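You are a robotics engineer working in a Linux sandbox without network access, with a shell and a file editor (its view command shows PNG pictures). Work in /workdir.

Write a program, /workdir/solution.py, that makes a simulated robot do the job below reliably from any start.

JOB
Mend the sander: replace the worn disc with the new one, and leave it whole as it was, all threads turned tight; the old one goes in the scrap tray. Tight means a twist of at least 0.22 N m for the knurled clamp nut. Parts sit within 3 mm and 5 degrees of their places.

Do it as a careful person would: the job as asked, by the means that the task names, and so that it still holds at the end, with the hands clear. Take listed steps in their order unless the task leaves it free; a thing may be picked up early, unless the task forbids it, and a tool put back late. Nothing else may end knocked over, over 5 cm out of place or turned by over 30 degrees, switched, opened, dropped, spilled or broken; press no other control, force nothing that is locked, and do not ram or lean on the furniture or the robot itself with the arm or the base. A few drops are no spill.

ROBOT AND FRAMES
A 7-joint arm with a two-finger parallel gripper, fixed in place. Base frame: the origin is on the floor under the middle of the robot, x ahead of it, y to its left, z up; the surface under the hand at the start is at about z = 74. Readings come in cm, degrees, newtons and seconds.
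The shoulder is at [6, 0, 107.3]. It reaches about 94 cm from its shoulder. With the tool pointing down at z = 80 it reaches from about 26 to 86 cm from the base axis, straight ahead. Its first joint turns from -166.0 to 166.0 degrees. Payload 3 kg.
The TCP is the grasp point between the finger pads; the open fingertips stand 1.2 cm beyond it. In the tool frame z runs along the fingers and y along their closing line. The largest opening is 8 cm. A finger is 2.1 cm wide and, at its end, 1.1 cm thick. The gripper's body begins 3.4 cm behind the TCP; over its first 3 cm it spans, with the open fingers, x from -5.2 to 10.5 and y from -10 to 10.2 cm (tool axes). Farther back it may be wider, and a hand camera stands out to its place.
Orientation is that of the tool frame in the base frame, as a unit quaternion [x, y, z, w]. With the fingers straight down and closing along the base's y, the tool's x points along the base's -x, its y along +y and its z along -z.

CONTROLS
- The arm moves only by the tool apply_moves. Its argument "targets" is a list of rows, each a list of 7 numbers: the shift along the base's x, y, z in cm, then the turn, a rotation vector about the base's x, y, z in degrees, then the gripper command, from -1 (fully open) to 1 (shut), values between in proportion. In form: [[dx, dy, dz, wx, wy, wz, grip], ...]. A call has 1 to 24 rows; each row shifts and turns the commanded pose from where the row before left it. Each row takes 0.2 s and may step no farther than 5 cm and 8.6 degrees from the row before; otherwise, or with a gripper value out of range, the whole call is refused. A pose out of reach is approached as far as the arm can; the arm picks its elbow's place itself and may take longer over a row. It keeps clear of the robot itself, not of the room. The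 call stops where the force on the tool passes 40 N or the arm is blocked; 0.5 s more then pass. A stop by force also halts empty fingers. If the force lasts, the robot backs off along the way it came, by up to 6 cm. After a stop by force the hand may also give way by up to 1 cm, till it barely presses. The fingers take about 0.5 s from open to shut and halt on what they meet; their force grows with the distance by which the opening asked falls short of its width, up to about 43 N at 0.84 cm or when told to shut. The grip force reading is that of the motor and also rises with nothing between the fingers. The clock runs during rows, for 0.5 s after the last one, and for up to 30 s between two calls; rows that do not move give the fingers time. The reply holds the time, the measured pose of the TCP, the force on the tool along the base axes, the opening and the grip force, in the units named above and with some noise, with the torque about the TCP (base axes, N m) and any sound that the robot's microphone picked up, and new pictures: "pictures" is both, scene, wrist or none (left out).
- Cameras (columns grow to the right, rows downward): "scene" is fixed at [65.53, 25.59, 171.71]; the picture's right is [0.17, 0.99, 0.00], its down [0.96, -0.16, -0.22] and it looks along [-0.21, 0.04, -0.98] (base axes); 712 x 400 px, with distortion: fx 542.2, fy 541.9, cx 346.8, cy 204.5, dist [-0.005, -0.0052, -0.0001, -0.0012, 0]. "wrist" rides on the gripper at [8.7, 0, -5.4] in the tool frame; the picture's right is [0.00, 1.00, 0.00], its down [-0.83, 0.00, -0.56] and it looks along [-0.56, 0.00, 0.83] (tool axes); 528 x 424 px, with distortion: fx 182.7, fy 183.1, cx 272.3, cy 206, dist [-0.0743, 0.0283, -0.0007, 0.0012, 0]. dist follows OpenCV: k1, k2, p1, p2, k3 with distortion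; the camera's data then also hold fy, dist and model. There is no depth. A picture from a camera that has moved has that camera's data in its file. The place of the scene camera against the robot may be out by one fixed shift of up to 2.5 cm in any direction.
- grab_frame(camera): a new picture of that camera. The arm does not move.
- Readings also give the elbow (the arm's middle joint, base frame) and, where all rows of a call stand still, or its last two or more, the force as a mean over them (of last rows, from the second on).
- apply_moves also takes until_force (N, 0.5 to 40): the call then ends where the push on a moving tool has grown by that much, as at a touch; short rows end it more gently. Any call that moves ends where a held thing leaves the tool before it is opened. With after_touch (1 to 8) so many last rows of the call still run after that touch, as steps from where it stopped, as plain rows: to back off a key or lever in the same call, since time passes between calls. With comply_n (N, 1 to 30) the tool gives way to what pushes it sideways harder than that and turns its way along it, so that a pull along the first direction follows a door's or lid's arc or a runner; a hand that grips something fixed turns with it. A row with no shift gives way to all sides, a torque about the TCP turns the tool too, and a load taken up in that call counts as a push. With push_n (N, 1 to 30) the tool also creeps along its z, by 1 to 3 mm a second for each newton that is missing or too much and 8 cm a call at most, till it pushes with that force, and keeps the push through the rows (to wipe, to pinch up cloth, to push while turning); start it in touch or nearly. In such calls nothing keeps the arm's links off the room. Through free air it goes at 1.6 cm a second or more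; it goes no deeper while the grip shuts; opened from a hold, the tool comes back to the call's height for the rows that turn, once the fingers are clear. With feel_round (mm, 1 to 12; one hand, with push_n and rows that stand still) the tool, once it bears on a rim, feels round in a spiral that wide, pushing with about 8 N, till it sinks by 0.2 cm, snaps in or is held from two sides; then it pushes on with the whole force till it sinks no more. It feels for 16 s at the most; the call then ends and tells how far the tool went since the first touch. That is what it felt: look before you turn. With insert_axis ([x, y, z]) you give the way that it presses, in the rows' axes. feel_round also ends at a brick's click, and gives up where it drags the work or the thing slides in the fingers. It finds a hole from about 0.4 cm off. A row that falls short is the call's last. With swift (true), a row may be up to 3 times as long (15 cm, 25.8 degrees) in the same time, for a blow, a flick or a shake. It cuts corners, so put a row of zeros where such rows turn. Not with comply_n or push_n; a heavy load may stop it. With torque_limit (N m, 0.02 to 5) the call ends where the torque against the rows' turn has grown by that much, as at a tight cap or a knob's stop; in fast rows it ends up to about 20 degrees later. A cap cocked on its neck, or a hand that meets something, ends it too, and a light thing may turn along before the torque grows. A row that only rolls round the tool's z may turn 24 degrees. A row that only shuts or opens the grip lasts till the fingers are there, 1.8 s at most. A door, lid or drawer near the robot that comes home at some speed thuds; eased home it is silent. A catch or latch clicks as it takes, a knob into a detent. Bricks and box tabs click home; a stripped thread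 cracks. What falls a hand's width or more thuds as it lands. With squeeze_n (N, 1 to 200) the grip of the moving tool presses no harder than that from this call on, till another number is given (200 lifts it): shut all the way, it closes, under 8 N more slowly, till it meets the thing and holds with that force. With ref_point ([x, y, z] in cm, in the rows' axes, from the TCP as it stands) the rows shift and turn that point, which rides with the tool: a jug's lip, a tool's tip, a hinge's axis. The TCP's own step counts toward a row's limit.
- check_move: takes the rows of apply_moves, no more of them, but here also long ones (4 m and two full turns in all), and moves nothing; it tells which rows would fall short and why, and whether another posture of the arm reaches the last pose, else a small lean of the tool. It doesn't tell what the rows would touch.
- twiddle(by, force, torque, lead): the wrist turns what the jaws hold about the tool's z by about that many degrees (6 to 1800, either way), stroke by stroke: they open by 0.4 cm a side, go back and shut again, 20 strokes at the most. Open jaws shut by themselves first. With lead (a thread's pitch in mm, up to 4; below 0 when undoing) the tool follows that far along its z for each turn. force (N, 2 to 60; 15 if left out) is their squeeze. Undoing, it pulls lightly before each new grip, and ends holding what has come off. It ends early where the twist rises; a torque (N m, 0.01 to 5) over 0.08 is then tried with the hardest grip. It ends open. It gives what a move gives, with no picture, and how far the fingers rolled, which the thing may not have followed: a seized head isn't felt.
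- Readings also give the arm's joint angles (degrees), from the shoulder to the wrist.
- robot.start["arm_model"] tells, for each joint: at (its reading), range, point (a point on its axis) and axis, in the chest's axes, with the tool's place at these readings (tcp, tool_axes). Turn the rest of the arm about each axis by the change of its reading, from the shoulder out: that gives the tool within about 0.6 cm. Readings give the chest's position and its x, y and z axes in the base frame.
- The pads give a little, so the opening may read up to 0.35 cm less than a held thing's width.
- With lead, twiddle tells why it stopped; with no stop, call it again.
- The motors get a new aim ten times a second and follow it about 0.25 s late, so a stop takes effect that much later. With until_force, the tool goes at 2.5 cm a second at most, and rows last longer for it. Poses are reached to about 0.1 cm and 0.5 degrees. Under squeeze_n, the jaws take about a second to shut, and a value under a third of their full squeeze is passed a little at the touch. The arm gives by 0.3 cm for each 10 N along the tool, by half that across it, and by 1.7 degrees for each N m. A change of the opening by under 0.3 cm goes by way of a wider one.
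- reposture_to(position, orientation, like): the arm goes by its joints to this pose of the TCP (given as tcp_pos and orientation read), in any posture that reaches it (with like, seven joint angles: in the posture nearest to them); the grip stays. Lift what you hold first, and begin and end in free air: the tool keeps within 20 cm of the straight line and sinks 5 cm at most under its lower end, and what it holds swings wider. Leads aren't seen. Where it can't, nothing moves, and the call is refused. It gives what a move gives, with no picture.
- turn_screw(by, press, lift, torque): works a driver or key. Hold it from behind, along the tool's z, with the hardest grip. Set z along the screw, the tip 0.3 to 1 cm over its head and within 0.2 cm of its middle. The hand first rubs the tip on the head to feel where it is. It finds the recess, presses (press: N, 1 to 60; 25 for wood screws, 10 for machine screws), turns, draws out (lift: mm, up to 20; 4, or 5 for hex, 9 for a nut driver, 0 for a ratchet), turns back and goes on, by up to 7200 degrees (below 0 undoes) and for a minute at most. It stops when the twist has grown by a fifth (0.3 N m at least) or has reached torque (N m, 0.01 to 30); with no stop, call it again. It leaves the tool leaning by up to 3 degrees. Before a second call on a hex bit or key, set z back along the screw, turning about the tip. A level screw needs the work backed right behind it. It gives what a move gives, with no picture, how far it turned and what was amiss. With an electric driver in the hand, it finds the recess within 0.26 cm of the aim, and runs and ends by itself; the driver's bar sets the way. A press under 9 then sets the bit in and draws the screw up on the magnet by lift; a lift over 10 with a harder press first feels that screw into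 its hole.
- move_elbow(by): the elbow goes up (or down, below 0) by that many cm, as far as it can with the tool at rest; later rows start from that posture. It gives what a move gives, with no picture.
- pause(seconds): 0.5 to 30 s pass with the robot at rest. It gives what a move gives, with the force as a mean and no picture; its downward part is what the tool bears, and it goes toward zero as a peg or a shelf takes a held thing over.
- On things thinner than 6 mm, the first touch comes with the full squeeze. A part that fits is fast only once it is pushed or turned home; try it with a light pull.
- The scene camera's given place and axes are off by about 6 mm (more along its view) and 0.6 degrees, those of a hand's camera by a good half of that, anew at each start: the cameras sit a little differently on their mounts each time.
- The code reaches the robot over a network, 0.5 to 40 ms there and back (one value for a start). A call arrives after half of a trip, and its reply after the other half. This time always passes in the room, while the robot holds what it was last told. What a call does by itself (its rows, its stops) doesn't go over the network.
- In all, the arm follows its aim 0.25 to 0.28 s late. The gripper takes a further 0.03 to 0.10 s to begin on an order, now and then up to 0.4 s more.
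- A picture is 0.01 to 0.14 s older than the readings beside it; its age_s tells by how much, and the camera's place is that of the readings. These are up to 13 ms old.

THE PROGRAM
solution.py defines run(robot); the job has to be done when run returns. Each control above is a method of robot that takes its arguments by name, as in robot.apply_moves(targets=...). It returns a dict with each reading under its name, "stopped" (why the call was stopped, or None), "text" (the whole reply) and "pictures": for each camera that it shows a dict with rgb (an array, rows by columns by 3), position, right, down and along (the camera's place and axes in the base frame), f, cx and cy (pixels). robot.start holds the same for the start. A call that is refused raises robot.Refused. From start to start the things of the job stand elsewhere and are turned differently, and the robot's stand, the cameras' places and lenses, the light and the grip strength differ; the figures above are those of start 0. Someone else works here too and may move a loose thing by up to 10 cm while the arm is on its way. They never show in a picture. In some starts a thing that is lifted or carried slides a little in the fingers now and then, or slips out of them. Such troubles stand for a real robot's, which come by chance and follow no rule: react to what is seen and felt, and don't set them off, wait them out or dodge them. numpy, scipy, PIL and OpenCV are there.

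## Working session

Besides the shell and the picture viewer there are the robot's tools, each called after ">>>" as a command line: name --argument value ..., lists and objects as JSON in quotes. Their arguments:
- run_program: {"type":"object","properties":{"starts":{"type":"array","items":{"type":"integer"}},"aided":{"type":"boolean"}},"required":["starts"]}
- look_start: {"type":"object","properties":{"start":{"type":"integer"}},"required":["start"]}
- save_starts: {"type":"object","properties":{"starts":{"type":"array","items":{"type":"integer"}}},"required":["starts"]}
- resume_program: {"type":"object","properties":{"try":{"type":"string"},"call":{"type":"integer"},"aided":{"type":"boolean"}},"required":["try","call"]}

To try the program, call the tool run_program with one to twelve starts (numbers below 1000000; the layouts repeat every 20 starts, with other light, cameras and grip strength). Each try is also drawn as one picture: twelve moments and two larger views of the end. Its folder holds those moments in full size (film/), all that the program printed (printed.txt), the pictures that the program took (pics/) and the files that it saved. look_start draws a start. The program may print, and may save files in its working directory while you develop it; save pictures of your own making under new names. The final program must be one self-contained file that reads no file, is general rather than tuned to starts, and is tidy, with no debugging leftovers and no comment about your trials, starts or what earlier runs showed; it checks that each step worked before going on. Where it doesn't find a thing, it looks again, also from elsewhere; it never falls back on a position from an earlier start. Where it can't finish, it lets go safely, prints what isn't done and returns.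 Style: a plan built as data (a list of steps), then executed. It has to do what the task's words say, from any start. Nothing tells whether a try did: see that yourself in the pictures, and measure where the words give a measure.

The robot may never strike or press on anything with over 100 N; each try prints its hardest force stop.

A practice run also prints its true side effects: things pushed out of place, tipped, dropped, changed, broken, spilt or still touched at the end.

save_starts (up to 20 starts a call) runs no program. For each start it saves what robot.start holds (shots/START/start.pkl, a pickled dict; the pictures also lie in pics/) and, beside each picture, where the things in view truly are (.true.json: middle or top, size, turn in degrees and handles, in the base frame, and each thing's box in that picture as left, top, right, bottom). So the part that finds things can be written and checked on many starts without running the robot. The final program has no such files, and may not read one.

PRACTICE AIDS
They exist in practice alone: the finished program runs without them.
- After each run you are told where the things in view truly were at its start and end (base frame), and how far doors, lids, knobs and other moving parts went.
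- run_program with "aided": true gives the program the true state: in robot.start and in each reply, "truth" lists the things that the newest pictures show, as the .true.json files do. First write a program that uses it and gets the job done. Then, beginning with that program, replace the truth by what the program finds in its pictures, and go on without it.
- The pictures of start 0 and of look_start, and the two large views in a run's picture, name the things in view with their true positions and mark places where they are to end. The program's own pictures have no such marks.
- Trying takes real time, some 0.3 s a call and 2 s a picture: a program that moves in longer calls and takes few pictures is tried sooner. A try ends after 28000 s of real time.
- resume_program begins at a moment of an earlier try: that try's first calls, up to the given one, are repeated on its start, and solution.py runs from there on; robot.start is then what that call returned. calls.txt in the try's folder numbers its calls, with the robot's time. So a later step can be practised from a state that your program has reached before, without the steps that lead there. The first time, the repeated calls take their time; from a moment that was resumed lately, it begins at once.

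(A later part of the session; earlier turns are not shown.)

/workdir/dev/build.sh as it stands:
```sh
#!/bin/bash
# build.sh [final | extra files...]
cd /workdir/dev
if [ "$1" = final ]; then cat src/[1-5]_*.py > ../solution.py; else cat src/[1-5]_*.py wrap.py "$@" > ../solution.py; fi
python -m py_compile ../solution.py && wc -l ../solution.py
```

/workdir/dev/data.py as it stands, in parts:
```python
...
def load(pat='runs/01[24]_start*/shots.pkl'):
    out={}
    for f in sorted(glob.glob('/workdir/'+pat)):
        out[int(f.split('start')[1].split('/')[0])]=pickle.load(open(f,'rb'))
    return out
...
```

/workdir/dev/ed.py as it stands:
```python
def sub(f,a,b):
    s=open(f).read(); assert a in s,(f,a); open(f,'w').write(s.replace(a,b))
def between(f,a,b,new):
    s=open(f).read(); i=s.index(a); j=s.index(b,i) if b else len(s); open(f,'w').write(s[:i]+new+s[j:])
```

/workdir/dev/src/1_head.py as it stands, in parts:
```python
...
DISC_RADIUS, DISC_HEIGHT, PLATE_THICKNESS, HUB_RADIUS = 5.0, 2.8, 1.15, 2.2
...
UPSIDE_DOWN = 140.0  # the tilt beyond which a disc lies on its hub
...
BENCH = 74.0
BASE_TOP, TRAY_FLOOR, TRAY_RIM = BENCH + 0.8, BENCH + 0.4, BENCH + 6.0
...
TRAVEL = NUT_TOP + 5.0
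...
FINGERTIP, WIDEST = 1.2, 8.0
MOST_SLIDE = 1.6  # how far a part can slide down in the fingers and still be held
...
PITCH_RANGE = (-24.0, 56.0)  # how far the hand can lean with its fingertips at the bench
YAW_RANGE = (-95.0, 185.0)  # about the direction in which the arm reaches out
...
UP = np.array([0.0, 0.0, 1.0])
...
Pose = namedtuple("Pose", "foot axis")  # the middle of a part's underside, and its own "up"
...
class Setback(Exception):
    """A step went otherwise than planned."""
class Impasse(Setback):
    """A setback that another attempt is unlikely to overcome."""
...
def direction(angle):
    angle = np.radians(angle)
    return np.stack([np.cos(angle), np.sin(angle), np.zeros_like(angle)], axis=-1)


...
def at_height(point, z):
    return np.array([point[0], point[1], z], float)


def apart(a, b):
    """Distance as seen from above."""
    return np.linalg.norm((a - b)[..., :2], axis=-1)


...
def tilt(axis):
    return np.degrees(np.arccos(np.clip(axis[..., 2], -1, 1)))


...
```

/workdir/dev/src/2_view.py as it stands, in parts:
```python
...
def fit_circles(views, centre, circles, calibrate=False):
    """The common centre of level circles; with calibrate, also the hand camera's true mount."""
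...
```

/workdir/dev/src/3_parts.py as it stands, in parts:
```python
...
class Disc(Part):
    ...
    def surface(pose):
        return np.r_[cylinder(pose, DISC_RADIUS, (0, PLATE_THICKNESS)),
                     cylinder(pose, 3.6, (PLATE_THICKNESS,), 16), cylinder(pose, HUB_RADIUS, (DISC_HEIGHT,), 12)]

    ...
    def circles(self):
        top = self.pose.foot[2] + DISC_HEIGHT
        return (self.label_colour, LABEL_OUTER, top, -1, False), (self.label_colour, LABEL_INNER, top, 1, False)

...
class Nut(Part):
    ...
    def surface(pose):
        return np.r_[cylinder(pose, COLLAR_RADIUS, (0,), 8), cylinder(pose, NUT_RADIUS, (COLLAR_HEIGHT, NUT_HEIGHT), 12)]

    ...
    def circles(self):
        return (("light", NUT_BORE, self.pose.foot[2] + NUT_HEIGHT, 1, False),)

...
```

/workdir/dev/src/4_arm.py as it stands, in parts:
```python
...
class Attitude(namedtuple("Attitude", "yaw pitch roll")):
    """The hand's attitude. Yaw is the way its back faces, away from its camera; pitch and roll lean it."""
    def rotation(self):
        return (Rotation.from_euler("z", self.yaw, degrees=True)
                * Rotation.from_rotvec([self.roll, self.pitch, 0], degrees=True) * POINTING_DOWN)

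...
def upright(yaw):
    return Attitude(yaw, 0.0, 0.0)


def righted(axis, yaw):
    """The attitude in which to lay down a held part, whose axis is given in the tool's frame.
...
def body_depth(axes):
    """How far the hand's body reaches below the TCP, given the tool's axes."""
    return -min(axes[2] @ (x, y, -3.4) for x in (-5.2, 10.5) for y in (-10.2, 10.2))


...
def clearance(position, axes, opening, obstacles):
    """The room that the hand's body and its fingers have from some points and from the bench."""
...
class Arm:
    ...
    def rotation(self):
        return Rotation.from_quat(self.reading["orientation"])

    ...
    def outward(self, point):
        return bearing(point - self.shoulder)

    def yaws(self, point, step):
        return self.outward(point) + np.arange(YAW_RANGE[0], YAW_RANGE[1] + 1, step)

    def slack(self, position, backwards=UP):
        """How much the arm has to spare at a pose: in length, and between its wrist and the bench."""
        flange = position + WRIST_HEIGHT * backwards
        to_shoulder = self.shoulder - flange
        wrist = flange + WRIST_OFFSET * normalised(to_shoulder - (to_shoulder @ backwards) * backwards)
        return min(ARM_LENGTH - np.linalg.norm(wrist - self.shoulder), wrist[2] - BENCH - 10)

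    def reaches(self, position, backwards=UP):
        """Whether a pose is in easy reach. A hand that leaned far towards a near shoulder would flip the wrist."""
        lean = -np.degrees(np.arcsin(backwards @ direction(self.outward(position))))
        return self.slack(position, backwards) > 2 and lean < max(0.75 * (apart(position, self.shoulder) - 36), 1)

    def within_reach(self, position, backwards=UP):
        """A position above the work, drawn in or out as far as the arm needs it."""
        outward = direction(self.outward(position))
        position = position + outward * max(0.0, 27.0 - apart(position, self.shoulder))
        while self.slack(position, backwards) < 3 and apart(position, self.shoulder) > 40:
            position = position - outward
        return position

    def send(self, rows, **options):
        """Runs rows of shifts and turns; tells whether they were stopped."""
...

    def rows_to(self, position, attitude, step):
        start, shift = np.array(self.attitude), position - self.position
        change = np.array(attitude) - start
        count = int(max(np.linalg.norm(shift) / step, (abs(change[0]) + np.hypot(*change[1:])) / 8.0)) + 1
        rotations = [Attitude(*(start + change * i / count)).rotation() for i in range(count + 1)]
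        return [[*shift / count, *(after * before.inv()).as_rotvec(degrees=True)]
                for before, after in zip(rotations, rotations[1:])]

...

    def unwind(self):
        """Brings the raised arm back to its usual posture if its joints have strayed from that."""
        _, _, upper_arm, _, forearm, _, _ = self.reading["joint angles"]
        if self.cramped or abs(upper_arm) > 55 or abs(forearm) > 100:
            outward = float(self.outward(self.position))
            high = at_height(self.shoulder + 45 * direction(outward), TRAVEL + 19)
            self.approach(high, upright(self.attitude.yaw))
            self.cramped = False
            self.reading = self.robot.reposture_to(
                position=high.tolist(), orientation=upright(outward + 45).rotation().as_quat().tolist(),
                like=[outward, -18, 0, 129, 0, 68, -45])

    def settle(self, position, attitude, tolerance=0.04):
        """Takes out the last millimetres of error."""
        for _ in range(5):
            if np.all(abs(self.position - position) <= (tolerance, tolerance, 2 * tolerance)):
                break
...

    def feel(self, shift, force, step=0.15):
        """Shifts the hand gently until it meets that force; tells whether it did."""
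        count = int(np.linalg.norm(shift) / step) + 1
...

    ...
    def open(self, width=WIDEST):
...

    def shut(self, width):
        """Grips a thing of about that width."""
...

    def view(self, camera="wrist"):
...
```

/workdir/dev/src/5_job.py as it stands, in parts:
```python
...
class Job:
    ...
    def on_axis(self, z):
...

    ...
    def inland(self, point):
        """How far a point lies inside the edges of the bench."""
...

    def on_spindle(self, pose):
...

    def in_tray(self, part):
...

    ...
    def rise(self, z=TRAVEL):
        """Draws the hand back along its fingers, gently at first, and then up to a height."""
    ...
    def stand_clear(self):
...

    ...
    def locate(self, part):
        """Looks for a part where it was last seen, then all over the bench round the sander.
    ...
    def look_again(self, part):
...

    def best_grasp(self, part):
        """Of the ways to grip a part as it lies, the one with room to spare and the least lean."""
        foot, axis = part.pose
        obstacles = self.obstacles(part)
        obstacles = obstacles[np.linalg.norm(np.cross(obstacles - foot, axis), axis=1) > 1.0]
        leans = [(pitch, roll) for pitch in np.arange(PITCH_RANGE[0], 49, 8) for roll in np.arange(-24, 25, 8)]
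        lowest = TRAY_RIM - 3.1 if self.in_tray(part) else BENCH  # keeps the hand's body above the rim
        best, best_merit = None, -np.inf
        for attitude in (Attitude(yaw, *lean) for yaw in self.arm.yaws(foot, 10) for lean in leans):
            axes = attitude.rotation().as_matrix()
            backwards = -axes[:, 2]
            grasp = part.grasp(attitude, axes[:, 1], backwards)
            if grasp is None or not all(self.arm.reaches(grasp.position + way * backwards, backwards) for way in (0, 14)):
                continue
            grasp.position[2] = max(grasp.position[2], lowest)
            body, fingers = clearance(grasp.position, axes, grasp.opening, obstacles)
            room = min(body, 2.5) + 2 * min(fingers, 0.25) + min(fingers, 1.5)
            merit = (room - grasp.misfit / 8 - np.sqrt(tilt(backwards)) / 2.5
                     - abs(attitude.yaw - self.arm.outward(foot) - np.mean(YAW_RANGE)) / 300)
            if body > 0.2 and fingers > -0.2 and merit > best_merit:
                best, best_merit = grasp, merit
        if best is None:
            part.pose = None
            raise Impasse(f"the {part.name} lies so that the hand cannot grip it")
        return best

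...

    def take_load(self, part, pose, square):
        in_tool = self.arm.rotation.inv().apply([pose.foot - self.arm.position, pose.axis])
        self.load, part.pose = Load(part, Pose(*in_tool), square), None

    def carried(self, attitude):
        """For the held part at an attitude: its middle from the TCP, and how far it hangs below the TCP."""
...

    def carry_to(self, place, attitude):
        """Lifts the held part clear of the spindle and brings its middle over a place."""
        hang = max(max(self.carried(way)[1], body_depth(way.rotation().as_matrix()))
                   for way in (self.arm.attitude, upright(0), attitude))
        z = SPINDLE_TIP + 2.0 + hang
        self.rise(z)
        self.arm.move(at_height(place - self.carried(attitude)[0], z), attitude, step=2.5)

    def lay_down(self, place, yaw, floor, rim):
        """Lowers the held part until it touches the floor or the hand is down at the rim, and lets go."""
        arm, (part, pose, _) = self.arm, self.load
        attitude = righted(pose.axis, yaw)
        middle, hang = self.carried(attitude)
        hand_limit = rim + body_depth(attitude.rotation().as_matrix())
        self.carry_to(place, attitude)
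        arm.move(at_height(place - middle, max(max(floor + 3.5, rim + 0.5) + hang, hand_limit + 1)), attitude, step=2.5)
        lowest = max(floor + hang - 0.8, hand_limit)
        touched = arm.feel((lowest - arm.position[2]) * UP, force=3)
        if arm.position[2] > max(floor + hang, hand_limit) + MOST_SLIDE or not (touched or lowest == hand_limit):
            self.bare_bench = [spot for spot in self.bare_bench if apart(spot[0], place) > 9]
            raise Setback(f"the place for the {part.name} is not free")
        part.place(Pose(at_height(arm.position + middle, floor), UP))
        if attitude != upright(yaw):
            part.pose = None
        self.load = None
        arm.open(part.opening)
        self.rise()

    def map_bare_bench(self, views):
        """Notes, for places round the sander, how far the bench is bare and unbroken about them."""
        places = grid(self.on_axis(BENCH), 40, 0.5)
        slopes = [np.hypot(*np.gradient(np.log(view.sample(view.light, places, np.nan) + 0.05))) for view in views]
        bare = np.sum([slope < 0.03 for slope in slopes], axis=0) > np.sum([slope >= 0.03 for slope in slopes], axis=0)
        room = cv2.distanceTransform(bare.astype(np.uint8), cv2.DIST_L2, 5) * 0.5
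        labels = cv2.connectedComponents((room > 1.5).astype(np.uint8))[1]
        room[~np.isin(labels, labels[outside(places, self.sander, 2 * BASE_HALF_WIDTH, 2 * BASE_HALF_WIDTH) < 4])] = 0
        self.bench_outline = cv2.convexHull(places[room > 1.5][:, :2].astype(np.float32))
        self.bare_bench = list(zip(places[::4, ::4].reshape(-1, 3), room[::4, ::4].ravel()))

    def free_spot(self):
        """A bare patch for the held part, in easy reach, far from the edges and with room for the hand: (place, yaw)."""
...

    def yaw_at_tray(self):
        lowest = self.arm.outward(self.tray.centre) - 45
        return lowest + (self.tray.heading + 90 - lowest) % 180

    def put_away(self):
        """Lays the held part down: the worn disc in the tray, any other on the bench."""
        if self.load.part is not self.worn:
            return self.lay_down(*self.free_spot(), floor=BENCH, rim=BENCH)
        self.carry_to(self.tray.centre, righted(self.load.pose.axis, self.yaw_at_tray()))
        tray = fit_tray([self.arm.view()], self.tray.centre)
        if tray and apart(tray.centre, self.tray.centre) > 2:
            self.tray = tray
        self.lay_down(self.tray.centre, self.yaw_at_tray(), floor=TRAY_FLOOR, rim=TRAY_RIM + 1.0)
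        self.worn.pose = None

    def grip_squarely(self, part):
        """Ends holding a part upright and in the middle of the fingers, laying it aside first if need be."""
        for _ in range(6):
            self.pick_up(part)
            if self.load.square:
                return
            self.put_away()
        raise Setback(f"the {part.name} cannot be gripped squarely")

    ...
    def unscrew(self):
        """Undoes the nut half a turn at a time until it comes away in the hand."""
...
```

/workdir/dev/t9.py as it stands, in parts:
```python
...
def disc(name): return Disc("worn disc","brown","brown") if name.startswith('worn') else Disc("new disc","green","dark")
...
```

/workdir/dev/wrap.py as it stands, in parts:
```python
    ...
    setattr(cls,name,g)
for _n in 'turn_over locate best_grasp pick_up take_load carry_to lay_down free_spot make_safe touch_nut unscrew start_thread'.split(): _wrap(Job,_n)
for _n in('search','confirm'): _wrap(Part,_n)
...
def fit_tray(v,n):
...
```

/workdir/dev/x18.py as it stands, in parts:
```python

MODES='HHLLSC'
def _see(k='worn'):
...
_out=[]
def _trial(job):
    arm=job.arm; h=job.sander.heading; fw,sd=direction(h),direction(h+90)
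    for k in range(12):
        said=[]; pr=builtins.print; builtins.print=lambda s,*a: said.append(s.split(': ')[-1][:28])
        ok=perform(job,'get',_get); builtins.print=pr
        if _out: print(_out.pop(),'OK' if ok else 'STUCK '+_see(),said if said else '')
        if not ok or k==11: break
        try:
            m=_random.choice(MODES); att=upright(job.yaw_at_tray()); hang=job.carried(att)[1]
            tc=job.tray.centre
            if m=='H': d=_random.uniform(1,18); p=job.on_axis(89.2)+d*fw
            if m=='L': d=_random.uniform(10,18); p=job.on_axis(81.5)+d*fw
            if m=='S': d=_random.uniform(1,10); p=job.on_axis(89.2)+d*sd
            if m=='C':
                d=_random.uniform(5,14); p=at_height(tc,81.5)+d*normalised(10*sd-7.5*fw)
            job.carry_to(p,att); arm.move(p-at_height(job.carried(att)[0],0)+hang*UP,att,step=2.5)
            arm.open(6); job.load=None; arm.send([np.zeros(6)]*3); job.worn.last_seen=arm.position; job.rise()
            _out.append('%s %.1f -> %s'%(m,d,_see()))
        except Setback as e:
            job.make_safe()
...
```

```bash
cd /workdir/dev; cp -r src src_bak_056; cd src; cat > /tmp/e.py <<'EOF'
exec(open('../ed.py').read())
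# ---- arm: moves that follow a height profile
between('4_arm.py','    def rows_to(','    def unwind(','''    def rows_to(self, position, attitude, step, heights=None):
        """Rows along a straight line or, if heights gives them for points on that line, over it."""
        start = np.array(self.attitude)
        change = np.array(attitude) - start
        count = int(max(np.linalg.norm(position - self.position) / step, (abs(change[0]) + np.hypot(*change[1:])) / 8.0)) + 1
        points = np.linspace(self.position, position, count + 1)
        if heights:
            points[1:, 2] = heights(points[1:])
        rotations = [Attitude(*(start + change * i / count)).rotation() for i in range(count + 1)]
        return [[*np.clip(shift, -4.5, 4.5), *(after * before.inv()).as_rotvec(degrees=True)]
                for shift, before, after in zip(np.diff(points, axis=0), rotations, rotations[1:])]

    def approach(self, position, attitude, step=4.0, heights=None):
        """Goes towards a pose through free air, as far as the arm can; tells whether it got there.

        A leaning hand is set upright for a wide turn, lest its wrist swing out of reach.
        """
        ends, poses = (self.attitude, attitude), [(position, attitude)] * 2
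        if abs(ends[1].yaw - ends[0].yaw) > 30 and any(tilt(end.backwards()) > 5 for end in ends):
            halfway = self.within_reach((self.position + position) / 2)
            poses = [(halfway, upright(end.yaw)) for end in ends] + poses
        for pose in poses:
            if self.send(self.rows_to(*pose, step, heights) + [np.zeros(6)]):
                raise Setback("the hand met something on its way")
            if np.linalg.norm(self.position - position) < 0.8 and np.allclose(self.attitude, attitude, rtol=0, atol=3):
                return True
        self.cramped = True
        return False

    def move(self, position, attitude, step=4.0, heights=None):
        if not self.approach(position, attitude, step, heights):
            raise Setback("the arm fell short of its aim")

''')
between('5_job.py','    def carry_to(','    def map_bare_bench(','''    def carry_to(self, place, attitude):
        """Brings the held part's middle over a place, passing low over the things on the way."""
        arm, obstacles = self.arm, self.obstacles(self.load.part)
        ways = (arm.attitude, upright(0), attitude)
        middles, hangs = zip(*map(self.carried, ways))
        spread = self.load.part.radius + max(np.hypot(*middle[:2]) for middle in middles) + 1.5
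        lowest = max(TRAY_RIM + 2.0 + max(hangs),
                     obstacles[:, 2].max() + 1.0 + max(body_depth(way.rotation().as_matrix()) for way in ways))

        def heights(points):
            gaps = np.maximum(apart(points[..., None, :], obstacles) - spread, 0)
            return np.maximum((obstacles[:, 2] - 2 * gaps).max(axis=-1) + 2.0 + max(hangs), lowest)

        goal = place - middles[-1]
        self.rise(heights(arm.position))
        arm.move(at_height(goal, heights(goal)), attitude, step=2.0, heights=heights)

    def lay_down(self, place, yaw, floor, rim):
        """Lowers the held part until it touches the floor or the hand is down at the rim, and lets go."""
        arm, (part, pose, _) = self.arm, self.load
        attitude = righted(pose.axis, yaw)
        middle, hang = self.carried(attitude)
        hand_limit = rim + body_depth(attitude.rotation().as_matrix())
        self.carry_to(place, attitude)
        arm.move(at_height(place - middle, max(max(floor + 3.5, rim + 0.5) + hang, hand_limit + 1)), attitude, step=2.5)
        lowest = max(floor + hang - 0.8, hand_limit)
        touched = arm.feel((lowest - arm.position[2]) * UP, force=3)
        if arm.position[2] > max(floor + hang, hand_limit) + MOST_SLIDE or not (touched or lowest == hand_limit):
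            self.bare_bench = [spot for spot in self.bare_bench if apart(spot[0], place) > 9]
            self.rise()
            self.tray = fit_tray([arm.view()], self.tray.centre) or self.tray
            raise Setback(f"the place for the {part.name} is not free")
        part.place(Pose(at_height(arm.position + middle, floor), UP))
        if attitude != upright(yaw):
            part.pose = None
        self.load = None
        arm.open(part.opening)
        self.rise()

''')
between('5_job.py','    def yaw_at_tray(','    def grip_squarely(','''    def put_away(self):
        """Lays the held part down: the worn disc in the tray, any other on the bench."""
        if self.load.part is not self.worn:
            return self.lay_down(*self.free_spot(), floor=BENCH, rim=BENCH)
        least_yaw = self.arm.outward(self.tray.centre) - 45
        lengthwise = least_yaw + (self.tray.heading + 90 - least_yaw) % 180
        self.lay_down(self.tray.centre, lengthwise, floor=TRAY_FLOOR, rim=TRAY_RIM + 1.0)
        self.worn.pose = None

''')
between('5_job.py','    def best_grasp(','    def take_load(','''    def attitudes(self, point):
        """All the attitudes that the hand may take at a point."""
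        return [Attitude(yaw, pitch, roll) for yaw in self.arm.yaws(point, 10)
                for pitch in np.arange(PITCH_RANGE[0], 49, 8) for roll in np.arange(-24, 25, 8)]

    def ease(self, position, attitude, opening, obstacles):
        """How well a pose suits the hand, by its room and its lean; -inf if it cannot come in along its fingers."""
        axes = attitude.rotation().as_matrix()
        backwards = -axes[:, 2]
        if not all(self.arm.reaches(position + way * backwards, backwards) for way in (0, 14)):
            return -np.inf
        body, fingers = clearance(position, axes, opening, obstacles)
        if body < 0.2 or fingers < -0.2:
            return -np.inf
        return (min(body, 2.5) + 2 * min(fingers, 0.25) + min(fingers, 1.5) - np.sqrt(tilt(backwards)) / 2.5
                - abs(attitude.yaw - self.arm.outward(position) - np.mean(YAW_RANGE)) / 300)

    def best_grasp(self, part):
        """Of the ways to grip a part as it lies, the easiest that fits it well; None if there is none."""
        foot, axis = part.pose
        obstacles = self.obstacles(part)
        obstacles = obstacles[np.linalg.norm(np.cross(obstacles - foot, axis), axis=1) > 1.0]
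        lowest = TRAY_RIM - 3.1 if self.in_tray(part) else BENCH  # keeps the hand's body above the rim
        best, best_merit = None, -np.inf
        for attitude in self.attitudes(foot):
            axes = attitude.rotation().as_matrix()
            grasp = part.grasp(attitude, axes[:, 1], -axes[:, 2])
            if grasp is None:
                continue
            grasp.position[2] = max(grasp.position[2], lowest)
            merit = self.ease(grasp.position, attitude, grasp.opening, obstacles) - grasp.misfit / 8
            if merit > best_merit:
                best, best_merit = grasp, merit
        return best

    def turning_path(self, disc, place):
        """The poses by which to turn over a disc lying at a place, from the side with the most room; or None."""
        arm, obstacles, centre = self.arm, self.obstacles(disc), at_height(place, BENCH)
        nearer = centre - direction(arm.outward(centre)) * max(apart(centre, arm.shoulder) - 70, 0)
        best, best_merit = None, -np.inf
        for yaw, side in ((yaw, side) for yaw in arm.yaws(centre, 10) for side in (-1, 1)):
            ahead = direction(yaw + side * 90)
            path = [(place + way * ahead + height * UP, Attitude(yaw, 0.0, side * roll))
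                    for place, stage in ((centre, SCOOPING), (nearer, TIPPING)) for way, height, roll in stage]
            hand = min(min(clearance(point + 0.3 * UP, way.rotation().as_matrix(), WIDEST, obstacles)) for point, way in path)
            room = min(apart(obstacles, place + 3 * ahead).min() for place in (centre, nearer)) - DISC_RADIUS
            reach = min(arm.slack(point, way.backwards()) for point, way in path)
            merit = min(room, 2) + min(reach, 8) / 4 + min(self.inland(centre + 8 * ahead), 8) / 4 + self.random.random()
            if hand > 0.3 and merit > best_merit and all(arm.reaches(point, way.backwards()) for point, way in path):
                best, best_merit = path, merit
        return best

    def turn_over(self, disc, path):
        """Rights a disc that lies on its hub: one finger lifts its rim up to the other, and the hand rolls it over."""
        arm, (beside, attitude), disc.pose = self.arm, path[0], None
        self.stand_clear()
        arm.grip = -1.0
        arm.move(at_height(beside, TRAVEL), attitude)
        arm.move(beside + 3.5 * UP, attitude, step=2.5)
        arm.feel(-4.1 * UP, force=3)
        error = (arm.position[2] + 0.1 - beside[2]) * UP
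        if error[2] > 0.5:
            raise Setback(f"the fingers met something beside the {disc.name}")
        for index, (point, attitude) in enumerate(path):
            if index == len(SCOOPING):
                arm.shut(PLATE_THICKNESS)
            if arm.send(arm.rows_to(point + error, attitude, 0.5) + [np.zeros(6)], until_force=8):
                raise Setback(f"the {disc.name} does not give way")
        arm.open()

    def open_place(self, part):
        """The roomiest place in easy reach to which a part has a clear way over the bench."""
        arm, obstacles, start = self.arm, self.obstacles(part), part.last_seen

        def merit(spot):
            place, room = spot
            gaps = apart(np.linspace(start, place, 12)[:, None], obstacles).min(axis=1)
            squeeze = min(gaps[0], part.radius + 0.5) - min(gaps.min(), part.radius + 0.5)
            margin = min(self.inland(place), arm.slack(place + 2 * UP) + 10, apart(place, arm.shoulder) - 25, 20)
            return min(room, gaps[-1], 14) + margin / 2 - apart(place, start) / 4 - 6 * squeeze + self.random.random()

        return max((spot for spot in self.bare_bench if 4 < apart(spot[0], start) < 24), key=merit)[0]

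    def draw_out(self, part):
        """Presses shut fingertips on a cornered part and draws it into the open."""
        arm, (foot, axis), points = self.arm, part.pose, part.surface(part.pose)
        touch = foot + part.height * axis * (axis[2] > 0) if abs(axis[2]) > 0.6 else points[points[:, 2].argmax()]
        obstacles, end = self.obstacles(part), at_height(self.open_place(part), BENCH + part.height)
        eases = {attitude: min(self.ease(point + FINGERTIP * attitude.backwards(), attitude, 0.0, obstacles)
                               for point in np.linspace(touch, end, 5)) for attitude in self.attitudes(touch)}
        attitude = max(eases, key=eases.get)
        cornered, part.pose = eases[attitude] == -np.inf or self.in_tray(part), None
        if cornered:
            raise Impasse(f"the {part.name} lies so that the hand cannot get at it")
        above = touch + (FINGERTIP + 2.5) * attitude.backwards()
        self.stand_clear()
        arm.grip = 1.0
        for position in (at_height(above + 6 * attitude.backwards(), TRAVEL), above + 6 * attitude.backwards(), above):
            arm.move(position, attitude, step=3.0)
        if not arm.feel(-3.7 * attitude.backwards(), force=2):
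            raise Setback(f"the {part.name} is not to be felt")
        arm.send(arm.rows_to(arm.position + at_height(end - touch, 0), attitude, 0.9), push_n=4)
        part.last_seen = arm.position

    def make_grippable(self, part):
        """The way to grip a part, after turning it over or drawing it into the open if need be."""
        for _ in range(4):
            grasp = self.best_grasp(part)
            if grasp:
                return grasp
            flat_on_hub = part is not self.nut and tilt(part.pose.axis) > UPSIDE_DOWN and part.last_seen[2] < BENCH + 3.5
            path = flat_on_hub and self.turning_path(part, part.last_seen)
            self.turn_over(part, path) if path else self.draw_out(part)
            self.locate(part)
        raise Impasse(f"the {part.name} lies so that the hand cannot grip it")

    def pick_up(self, part):
        """Grips a part, looking twice more on the way to it in case it has been moved."""
        arm = self.arm
        if part.pose is None:
            self.locate(part)
        if part is self.nut and self.on_spindle(part.pose):
            return self.unscrew()
        grasp = self.make_grippable(part)
        offset, backwards = grasp.position - part.pose.foot, grasp.attitude.backwards()
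        self.stand_clear()
        arm.grip = 1 - 2 * grasp.opening / WIDEST
        above = grasp.position + min(10.0, max(TRAVEL - grasp.position[2], 7.0)) * backwards
        arm.move(at_height(above, max(above[2], TRAVEL)), grasp.attitude)
        views = [self.look_again(part)]
        arm.move(part.pose.foot + offset + 6.0 * backwards, grasp.attitude, step=3.0)
        views.append(self.look_again(part))
        level = tilt(part.pose.axis) == 0
        if level and not self.on_spindle(part.pose):
            part.place(Pose(fit_circles(views, part.pose.foot, part.circles())[0], UP))
        pose, part.pose = part.pose, None
        goal = pose.foot + offset
        arm.move(goal + 4.0 * backwards, grasp.attitude)
        if not arm.feel(goal + 0.2 * backwards - arm.position, force=4, step=0.4):
            arm.settle(goal, grasp.attitude)
        elif np.linalg.norm(goal - arm.position) < 1.2:
            arm.feel(0.25 * backwards, force=8)
            level = False
        else:
            raise Setback(f"the fingers met something above the {part.name}")
        arm.shut(grasp.width)
        self.take_load(part, pose, square=level and tilt(backwards) < 1)

''')
EOF
python /tmp/e.py; cd ..; python - <<'EOF'
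exec(open('ed.py').read())
sub('wrap.py',"'turn_over locate best_grasp","'draw_out open_place turn_over locate best_grasp")
s=open('x18.py').read()
s=s.replace("MODES='HHLLSC'","MODES='HHSSB'")
s=s.replace("att=upright(job.yaw_at_tray());","att=upright(h+90-360*(h>180));")
s=s.replace("if m=='H': d=_random.uniform(1,18); p=job.on_axis(89.2)+d*fw","if m=='H': d=_random.uniform(1,9); p=job.on_axis(89.2-2*max(d-6.5,0))+d*fw")
s=s.replace("if m=='S': d=_random.uniform(1,10); p=job.on_axis(89.2)+d*sd","if m in 'SB': d=_random.uniform(1,9); p=job.on_axis(89.2-2*max(d-6.5,0))+d*(sd if m=='S' else direction(h+_random.uniform(110,190)))")
s=s.replace("def _trial(job):","""_do=Job.draw_out
def _draw(job,part):
    a=_see()
    try: _do(job,part); job.rise(); _out.append(_out.pop()+' | drawn to '+_see()[3:]) if _out else None
    except Setback as e: _out.append(_out.pop()+' | no draw') if _out else None; raise
Job.draw_out=_draw
def _trial(job):""")
open('x19.py','w').write(s)
EOF
./build.sh x19.py
```

```text
1477 ../solution.py
```

>>> run_program --starts '[102,105,107,108,109,111]' --aided true

```text
start 102: the program ran to its end; ended at 798 s after 487 calls; force stops 0; side effects: none; picture: runs/059_start102/film.png
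truly, at the start (base frame, cm): new disc middle [34.0, 50.3, 75.4], turned -169.0 degrees; knurled clamp nut middle [48.8, 43.1, 87.1], turned -45.0 degrees; worn disc middle [48.8, 43.1, 84.8], turned -45.0 degrees; scrap tray top [62.2, 28.3, 74.4], turned -45.0 degrees
truly, at the end (base frame, cm): 
S 2.4 -> at -1.1 22.0 z 75.4 tilt 180 | drawn to -4.6 23.8 z 75.4 tilt 180 | drawn to -0.5 22.8 z 75.4 tilt 180 | drawn to -4.6 24.0 z 75.4 tilt 180 | drawn to -8.8 25.2 z 75.4 tilt 180 | drawn to -4.8 24.2 z 75.4 tilt 180 | drawn to -8.9 25.3 z 75.4 tilt 180 | drawn to -4.7 24.2 z 75.4 tilt 180 | drawn to -8.0 25.2 z 75.4 tilt 180 | drawn to -7.8 24.6 z 75.4 tilt 180 | drawn to -3.2 22.7 z 75.4 tilt 180 | drawn to -7.1 23.9 z 75.4 tilt 180 | drawn to -3.5 23.0 z 75.4 tilt 180 STUCK at -3.5 23.0 z 75.4 tilt 180 ['the worn disc lies so that t', 'the worn disc lies so that t', 'the worn disc lies so that t']
Done: the new disc is on, the nut is tight and the worn disc is in the scrap tray.

start 105: the program ran to its end; ended at 1632 s after 1059 calls; force stops 0; side effects: head disc worn was dropped, not set down; picture: runs/059_start105/film.png
truly, at the start (base frame, cm): new disc middle [41.2, 59.4, 75.4], turned -133.0 degrees; knurled clamp nut middle [52.3, 39.6, 87.1], turned -45.0 degrees; worn disc middle [52.3, 39.6, 84.8], turned -45.0 degrees; scrap tray top [65.8, 24.8, 74.4], turned -45.0 degrees; scrap tray middle [65.8, 24.8, 77.0], turned -45.0 degrees
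truly, at the end (base frame, cm): new disc middle [41.2, 59.4, 75.4], turned -133.0 degrees; knurled clamp nut middle [56.4, 58.4, 74.9], turned -55.0 degrees; worn disc middle [63.6, 33.2, 75.4], turned 148.0 degrees; scrap tray top [69.7, 21.8, 74.4], turned -45.0 degrees; scrap tray middle [69.7, 21.8, 77.0], turned -45.0 degrees
S 3.7 -> at -0.1 12.5 z 75.4 tilt 0 OK ['the worn disc is not where i']
S 2.1 -> at -2.1 12.3 z 75.4 tilt 0 OK 
S 1.7 -> at -7.8 13.1 z 76.6 tilt 16 OK 
H 2.0 -> at 11.1 -1.8 z 78.8 tilt 103 OK 
S 4.5 -> at 1.1 18.9 z 75.4 tilt 180 | drawn to 2.9 20.0 z 75.4 tilt 180 | drawn to 6.0 22.5 z 75.4 tilt 180 | drawn to 7.6 21.0 z 75.4 tilt 180 | drawn to 11.0 22.2 z 75.4 tilt 180 | drawn to 6.4 22.6 z 75.4 tilt 180 | drawn to 0.5 22.6 z 75.4 tilt 180 OK ['the worn disc lies so that t']
H 8.7 -> at 11.9 0.1 z 77.9 tilt 35 OK 
S 4.9 -> at 0.0 22.6 z 75.4 tilt 180 | drawn to 5.5 22.6 z 75.4 tilt 180 | drawn to -0.7 24.0 z 75.4 tilt 180 | drawn to 3.1 22.6 z 75.4 tilt 180 OK ['the worn disc lies so that t']
H 7.3 -> at 12.0 -2.5 z 75.4 tilt 180 | drawn to 12.6 3.2 z 75.4 tilt 180 | no draw | no draw | no draw STUCK at 12.6 3.2 z 75.4 tilt 180 ['the worn disc lies so that t', 'the worn disc lies so that t', 'the worn disc lies so that t']
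Done: the new disc is on, the nut is tight and the worn disc is in the scrap tray.

start 107: the program ran to its end; ended at 2280 s after 1479 calls; force stops 2, the hardest at 40 N; side effects: scrap tray was pushed out of place; head disc worn is still touched; scrap tray is still touched; head disc worn was dropped, not set down; picture: runs/059_start107/film.png
truly, at the start (base frame, cm): new disc middle [41.6, 59.4, 75.4], turned -2.0 degrees; knurled clamp nut middle [48.8, 43.1, 87.1], turned -45.0 degrees; worn disc middle [48.8, 43.1, 84.8], turned -45.0 degrees; scrap tray top [62.2, 28.3, 74.4], turned -45.0 degrees
truly, at the end (base frame, cm): new disc middle [40.5, 62.6, 75.4], turned -3.0 degrees; knurled clamp nut middle [52.7, 58.0, 74.9], turned -44.0 degrees; worn disc middle [67.0, 24.1, 75.8], turned -117.0 degrees; scrap tray top [66.6, 23.9, 74.4], turned -51.0 degrees; scrap tray middle [66.6, 23.9, 77.0], turned -51.0 degrees
H 3.1 -> at 11.9 -4.1 z 77.2 tilt 137 | drawn to 12.1 -2.6 z 76.9 tilt 142 | drawn to 12.2 -2.6 z 76.6 tilt 145 | drawn to 12.3 -2.2 z 75.9 tilt 166 | drawn to 13.0 3.4 z 75.4 tilt 180 | drawn to 13.0 3.6 z 75.4 tilt 180 | no draw | drawn to 13.3 9.4 z 75.4 tilt 180 OK ['the worn disc lies so that t', 'the worn disc lies so that t']
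H 8.8 -> at 13.7 0.6 z 75.4 tilt 0 OK 
S 2.4 -> at 4.3 11.7 z 75.4 tilt 180 | drawn to 5.8 21.2 z 75.4 tilt 180 OK 
S 4.2 -> at 2.3 19.0 z 75.4 tilt 180 OK 
S 3.7 -> at 0.4 12.3 z 75.4 tilt 0 OK 
B 3.3 -> at -10.4 3.2 z 76.2 tilt 10 OK 
B 6.7 -> at -17.0 -1.6 z 75.4 tilt 180 OK 
S 2.5 -> at 1.8 13.4 z 75.4 tilt 0 OK 
H 4.5 -> at 11.9 14.8 z 75.4 tilt 180 | drawn to 11.9 14.8 z 75.4 tilt 180 | drawn to 11.9 14.8 z 75.4 tilt 180 | drawn to 11.9 14.8 z 75.4 tilt 180 | drawn to 11.9 14.8 z 75.4 tilt 180 | drawn to 6.5 19.5 z 75.4 tilt 180 | drawn to 6.5 19.5 z 75.4 tilt 180 OK ['the worn disc lies so that t']
S 8.1 -> at 0.7 21.2 z 75.4 tilt 180 OK 
B 3.3 -> at -10.9 3.3 z 76.2 tilt 9 OK 
Done: the new disc is on, the nut is tight and the worn disc is in the scrap tray.

start 108: the program ran to its end; ended at 1416 s after 936 calls; force stops 0; side effects: head disc worn is still touched; head disc worn was dropped, not set down; picture: runs/059_start108/film.png
truly, at the start (base frame, cm): new disc middle [34.3, 37.5, 75.4], turned 35.0 degrees; knurled clamp nut middle [48.8, 29.0, 87.1], turned -45.0 degrees; worn disc middle [48.8, 29.0, 84.8], turned -45.0 degrees; scrap tray top [62.2, 14.1, 74.4], turned -45.0 degrees; scrap tray middle [62.2, 14.1, 77.0], turned -45.0 degrees
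truly, at the end (base frame, cm): new disc middle [34.3, 37.5, 75.4], turned 35.0 degrees; knurled clamp nut middle [60.3, 49.7, 74.9], turned -54.0 degrees; worn disc middle [47.3, 49.3, 75.4], turned -89.0 degrees; scrap tray top [62.2, 14.1, 74.4], turned -45.0 degrees; scrap tray middle [62.2, 14.1, 77.0], turned -45.0 degrees
S 2.7 -> at 0.2 12.0 z 75.4 tilt 0 OK 
S 2.2 -> at 0.8 30.2 z 75.4 tilt 0 OK 
S 3.3 -> at 1.0 14.7 z 75.4 tilt 0 OK 
S 4.4 -> at 4.9 22.0 z 75.4 tilt 180 OK 
S 1.1 -> at 2.4 18.2 z 75.4 tilt 180 OK 
S 5.7 -> at 1.0 17.5 z 75.4 tilt 180 OK 
S 7.2 -> at 0.3 7.0 z 78.9 tilt 61 OK ['the worn disc is not where i', 'the fingers did not close on']
S 4.4 -> at 4.9 28.8 z 75.4 tilt 0 OK 
S 3.1 -> at 2.5 23.5 z 75.4 tilt 180 OK 
B 5.8 -> at -17.5 12.7 z 75.4 tilt 180 OK 
Done: the new disc is on, the nut is tight and the worn disc is in the scrap tray.

start 109: the program ran to its end; ended at 2339 s after 1461 calls; force stops 3, the hardest at 40 N; side effects: scrap tray was pushed out of place; head disc worn is still touched; picture: runs/059_start109/film.png
truly, at the start (base frame, cm): new disc middle [38.8, 53.9, 75.4], turned 169.0 degrees; knurled clamp nut middle [45.3, 39.6, 87.1], turned -45.0 degrees; worn disc middle [45.3, 39.6, 84.8], turned -45.0 degrees; scrap tray top [58.7, 24.7, 74.4], turned -45.0 degrees
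truly, at the end (base frame, cm): new disc middle [38.8, 53.8, 75.4], turned 169.0 degrees; knurled clamp nut middle [62.6, 48.7, 74.9], turned 50.0 degrees; worn disc middle [54.8, 52.1, 75.4], turned -178.0 degrees; scrap tray top [63.9, 18.0, 74.4], turned -54.0 degrees; scrap tray middle [63.9, 18.0, 77.0], turned -54.0 degrees
H 2.3 -> at 7.8 7.7 z 76.5 tilt 13 OK 
H 1.9 -> at 10.9 1.5 z 78.3 tilt 115 OK 
S 7.2 -> at -1.7 25.1 z 75.4 tilt 180 OK 
B 8.3 -> at -8.9 11.7 z 76.2 tilt 9 OK 
H 3.2 -> at 10.8 -0.6 z 79.8 tilt 178 | drawn to 10.7 2.5 z 77.5 tilt 146 | drawn to 11.4 3.6 z 77.4 tilt 148 | no draw | drawn to 11.4 2.1 z 75.4 tilt 180 | drawn to 13.2 6.5 z 75.4 tilt 180 | drawn to 13.2 14.5 z 75.4 tilt 180 | drawn to 14.3 18.5 z 75.4 tilt 180 OK ['the worn disc is not to be f', 'the worn disc lies so that t']
S 6.0 -> at -0.9 22.9 z 75.4 tilt 180 OK 
H 3.0 -> at 12.4 1.3 z 75.4 tilt 180 | drawn to 13.2 14.8 z 75.4 tilt 180 | drawn to 14.5 19.3 z 75.4 tilt 180 OK 
H 7.6 -> at 13.7 -0.8 z 75.4 tilt 180 | drawn to 13.8 -0.0 z 75.4 tilt 180 | drawn to 13.2 3.8 z 75.4 tilt 180 OK 
H 5.2 -> at 15.4 -1.3 z 75.4 tilt 180 | drawn to 14.5 4.8 z 75.4 tilt 180 OK ['the fingers did not close on']
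S 6.4 -> at -1.2 17.4 z 75.4 tilt 180 OK ['the fingers did not close on']
Done: the new disc is on, the nut is tight and the worn disc is in the scrap tray.

start 111: the program ran to its end; ended at 2073 s after 1356 calls; force stops 0; side effects: scrap tray was pushed out of place; head disc worn is still touched; picture: runs/059_start111/film.png
truly, at the start (base frame, cm): new disc middle [35.7, 51.8, 75.4], turned -40.0 degrees; knurled clamp nut middle [45.2, 32.5, 87.1], turned -45.0 degrees; worn disc middle [45.2, 32.5, 84.8], turned -45.0 degrees; scrap tray top [58.7, 17.7, 74.4], turned -45.0 degrees
truly, at the end (base frame, cm): new disc middle [35.7, 51.8, 75.4], turned -40.0 degrees; knurled clamp nut middle [55.9, 53.6, 74.9], turned -38.0 degrees; worn disc middle [63.3, 12.4, 75.8], turned 100.0 degrees; scrap tray top [63.5, 12.5, 74.4], turned -49.0 degrees; scrap tray middle [63.5, 12.5, 77.0], turned -49.0 degrees; yellow plug middle [85.9, -7.4, 74.7], turned 44.0 degrees; blue plug middle [76.7, -18.0, 74.7], turned 44.0 degrees; red plug middle [83.1, -14.4, 74.7], turned 44.0 degrees
S 4.9 -> at 1.2 17.7 z 75.4 tilt 180 OK 
H 1.5 -> at 10.7 -0.2 z 78.4 tilt 114 OK 
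S 1.9 -> at -32.4 7.3 z 75.4 tilt 180 OK 
H 3.0 -> at 12.0 2.5 z 77.1 tilt 139 | drawn to 12.2 3.4 z 76.8 tilt 143 | drawn to 12.4 0.5 z 76.0 tilt 161 | drawn to 12.9 17.9 z 75.4 tilt 180 OK ['the fingers did not close on']
S 8.3 -> at 1.0 21.4 z 75.5 tilt 177 OK ['the fingers did not close on', 'the fingers did not close on']
H 8.1 -> at 11.8 0.4 z 75.4 tilt 180 | drawn to 12.5 18.5 z 75.4 tilt 180 OK ['the worn disc does not give ']
S 5.6 -> at 0.8 20.4 z 75.5 tilt 177 OK ['it slipped out of the finger', 'the worn disc does not give ']
S 6.3 -> at -0.5 17.9 z 75.4 tilt 180 OK 
H 6.6 -> at 12.6 1.5 z 75.4 tilt 0 | drawn to 12.5 18.5 z 75.4 tilt 0 OK 
S 4.3 -> at 0.7 18.6 z 75.4 tilt 180 OK 
H 7.3 -> at 13.7 -2.4 z 75.4 tilt 0 OK 
Done: the new disc is on, the nut is tight and the worn disc is in the scrap tray.
```

```bash
cd /workdir/runs; for d in 059_start107 059_start109; do echo == $d; grep -n -B7 -A2 -E "F \[[^]]*[0-9]{2}\.[0-9][],].*(force|40)" $d/log.txt | grep -v -E "twist|fit_tray" | cut -c1-190 | tail -5; done; echo; grep -h -o -E "stopped[^[]{0,40}" 059_start10[79]/log.txt | sed -E 's/[0-9]+/N/g' | sort | uniq -c
```

```text
== 059_start107
== 059_start109

      3 stopped in row N: the arm was blocked (forearm
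      1 stopped in row N: the arm was blocked (forearm 
      2 stopped in row N: the arm was blocked; the comm
     33 stopped in row N: the force on the tool change
     39 stopped in row N: the force on the tool changed
      5 stopped in row N: the force on the tool passed 
      1 stopped in row N: the held thing left the tool;
```

```bash
cd /workdir/runs; grep -E -A5 "draw_out" 059_start107/log.txt | grep -v -E "fit_tray|locate|^--" | sed -E 's/^ +//' | cut -c1-170 | head -70
```

```text
draw_out worn disc #154 t 275
open_place worn disc #154 t 275 -> [58.8  37.09 74.  ]
#159 t 295.4 [53.71, 32.53, 80.33] w 0.02 F [0.3, 0.5, -0.2] T -0.01 stopped in row 15: the force on the tool changed b []
search . . [58.63 36.96 79.27] 18 #177 t 317 -> (0.78,Pose([55.14 33.64 77.91] tilt 140 az -54)) centre [55.68 32.91 76.84] TRUE [55.7, 32.9, 76.9] tilt 142
draw_out worn disc #178 t 317
open_place worn disc #178 t 317 -> [58.8  37.09 74.  ]
#183 t 337.2 [54.97, 33.66, 79.89] w 0.02 F [0.2, -0.6, -0.6] T 0.02 stopped in row 13: the force on the tool changed b []
search . . [58.66 37.03 78.92] 18 #201 t 358 -> (0.77,Pose([55.24 33.54 77.82] tilt 141 az -56)) centre [55.74 32.82 76.73] TRUE [55.8, 32.8, 76.6] tilt 145
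draw_out worn disc #202 t 358
open_place worn disc #202 t 358 -> [60.8  39.09 74.  ]
#207 t 379.3 [55.34, 33.83, 78.82] w 0.02 F [-0.1, 0.3, 0.3] T 0.01 stopped in row 19: the force on the tool changed b []
search . . [60.92 39.41 77.58] 18 #225 t 400 -> (0.72,Pose([55.71 33.49 77.36] tilt 158 az -61)) centre [55.96 33.03 76.06] TRUE [56.1, 33.0, 75.9] tilt 166
search . . [55.81 33.3  76.83] 18 #239 t 416 -> (0.69,Pose([55.68 33.42 77.12] tilt 161 az -58)) centre [55.92 33.03 75.8 ] TRUE [56.1, 33.0, 75.9] tilt 166
draw_out worn disc #240 t 416
open_place worn disc #240 t 416 -> [60.8  37.09 74.  ]
#244 t 433.3 [55.73, 33.39, 77.97] w 0.02 F [-0.4, 0.3, -0.5] T 0.0 stopped in row 22: the force on the tool changed b []
search . . [60.79 37.09 77.98] 18 #262 t 455 -> (0.71,Pose([60.31 36.78 76.69] tilt 174 az -47)) centre [60.41 36.67 75.3 ] TRUE [60.5, 36.6, 75.4] tilt 180
draw_out worn disc #264 t 458
open_place worn disc #264 t 458 -> [64.8  41.09 74.  ]
#269 t 475.6 [60.43, 36.79, 77.99] w 0.0 F [-1.3, 0.0, 1.4] T 0.02 stopped in row 18: the force on the tool changed b []
#270 t 476.6 [60.97, 37.19, 78.0] w 0.0 F [-0.1, -1.1, 0.7] T -0.01 stopped in row 3: the force on the tool passed its []
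search . . [60.97 37.19 77.99] 18 #287 t 496 -> (0.72,Pose([60.36 36.93 76.67] tilt 173 az -41)) centre [60.49 36.82 75.28] TRUE [60.6, 36.7, 75.4] tilt 180
draw_out worn disc #288 t 496 !! the worn disc lies so that the hand cannot get at it
open_place worn disc #288 t 496 -> [72.8  49.09 74.  ]
make_safe #288 t 496
pick_up worn disc #289 t 504
search . . [60.41 36.88 76.1 ] 18 #303 t 517 -> (0.69,Pose([60.43 36.94 76.72] tilt 173 az -50)) centre [60.53 36.81 75.33] TRUE [60.6, 36.7, 75.4] tilt 180
draw_out worn disc #304 t 517
open_place worn disc #304 t 517 -> [64.8  41.09 74.  ]
#308 t 534.2 [60.28, 36.95, 78.0] w 0.01 F [-0.2, 0.0, 0.9] T -0.01 stopped in row 18: the force on the tool changed b []
search . . [64.66 41.04 77.97] 18 #326 t 555 -> (0.80,Pose([64.84 40.82 76.68] tilt 177 az -95)) centre [64.83 40.75 75.29] TRUE [64.9, 40.7, 75.4] tilt 180
draw_out worn disc #531 t 870
open_place worn disc #531 t 870 -> [68.8  55.09 74.  ]
#538 t 894.5 [60.01, 48.19, 78.32] w 0.0 F [-0.2, -0.4, 0.4] T -0.02 stopped in row 17: the force on the tool changed b []
search . . [68.75 54.72 78.31] 18 #557 t 916 -> (0.90,Pose([67.77 54.45 76.66] tilt 179 az -133)) centre [67.75 54.43 75.26] TRUE [67.7, 54.4, 75.4] tilt 180
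draw_out worn disc #1046 t 1636
open_place worn disc #1046 t 1636 -> [68.8  55.09 74.  ]
#1053 t 1658.9 [65.45, 45.56, 80.09] w 0.01 F [-0.2, 0.3, 0.3] T 0.02 stopped in row 11: the arm was blocked (forearm on []
search . . [67.57 55.03 78.49] 18 #1074 t 1684 -> (0.88,Pose([67.66 45.47 76.64] tilt 179 az -171)) centre [67.63 45.47 75.24] TRUE [67.6, 45.5, 75.4] tilt 180
search . . [67.65 45.47 76.06] 18 #1088 t 1700 -> (0.87,Pose([67.62 45.49 76.66] tilt 179 az 159)) centre [67.6  45.5  75.26] TRUE [67.6, 45.5, 75.4] tilt 180
draw_out worn disc #1089 t 1700
open_place worn disc #1089 t 1700 -> [68.8  55.09 74.  ]
#1095 t 1716.1 [65.57, 45.38, 79.84] w 0.01 F [-0.5, -0.5, 0.7] T 0.01 stopped in row 9: the arm was blocked (forearm on  []
search . . [67.77 54.8  78.26] 18 #1116 t 1740 -> (0.88,Pose([67.65 45.49 76.65] tilt 179 az 148)) centre [67.62 45.51 75.25] TRUE [67.6, 45.5, 75.4] tilt 180
search . . [67.64 45.5  76.07] 18 #1130 t 1757 -> (0.87,Pose([67.64 45.52 76.65] tilt 179 az -132)) centre [67.62 45.49 75.25] TRUE [67.6, 45.5, 75.4] tilt 180
draw_out worn disc #1131 t 1757
open_place worn disc #1131 t 1757 -> [68.8  55.09 74.  ]
#1137 t 1774.1 [65.68, 45.47, 79.71] w 0.01 F [-0.5, 0.7, 0.3] T 0.04 stopped in row 12: the arm was blocked (forearm on []
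#1138 t 1775.6 [66.44, 48.51, 79.26] w 0.01 F [-0.2, 1.1, 0.3] T -0.01 stopped in row 5: the arm was blocked; the command []
search . . [66.44 48.51 79.25] 18 #1158 t 1797 -> (0.88,Pose([67.63 45.46 76.67] tilt 179 az 98)) centre [67.63 45.48 75.27] TRUE [67.6, 45.5, 75.4] tilt 180
draw_out worn disc #1159 t 1797
open_place worn disc #1159 t 1797 -> [68.8  55.09 74.  ]
#1166 t 1819.8 [65.65, 45.35, 79.49] w 0.01 F [-0.2, 0.1, 0.2] T -0.04 stopped in row 13: the arm was blocked (forearm on []
#1167 t 1821.2 [66.17, 47.7, 79.14] w 0.01 F [-0.1, 0.0, -0.8] T -0.03 stopped in row 5: the arm was blocked; the command []
search . . [66.17 47.7  79.13] 18 #1187 t 1843 -> (0.88,Pose([67.64 45.42 76.63] tilt 178 az 133)) centre [67.62 45.45 75.23] TRUE [67.6, 45.5, 75.4] tilt 180
draw_out worn disc #1189 t 1847
open_place worn disc #1189 t 1847 -> [66.8  53.09 74.  ]
#1196 t 1866.7 [67.36, 45.57, 78.24] w 0.0 F [0.8, 0.4, 0.2] T -0.02 stopped in row 17: the force on the tool changed b []
search . . [66.66 53.23 78.21] 18 #1217 t 1891 -> (0.89,Pose([67.02 52.67 76.67] tilt 179 az -169)) centre [67.   52.67 75.27] TRUE [67.0, 52.7, 75.4] tilt 180
draw_out worn disc #1218 t 1891
open_place worn disc #1218 t 1891 -> [68.8  57.09 74.  ]
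#1225 t 1913.3 [66.46, 52.21, 78.43] w 0.0 F [0.3, -0.8, 0.2] T -0.03 stopped in row 15: the force on the tool changed b []
search . . [68.17 56.7  78.44] 18 #1245 t 1935 -> (0.89,Pose([68.3  55.92 76.71] tilt 177 az -172)) centre [68.24 55.91 75.31] TRUE [67.0, 52.7, 75.4] tilt 180
```

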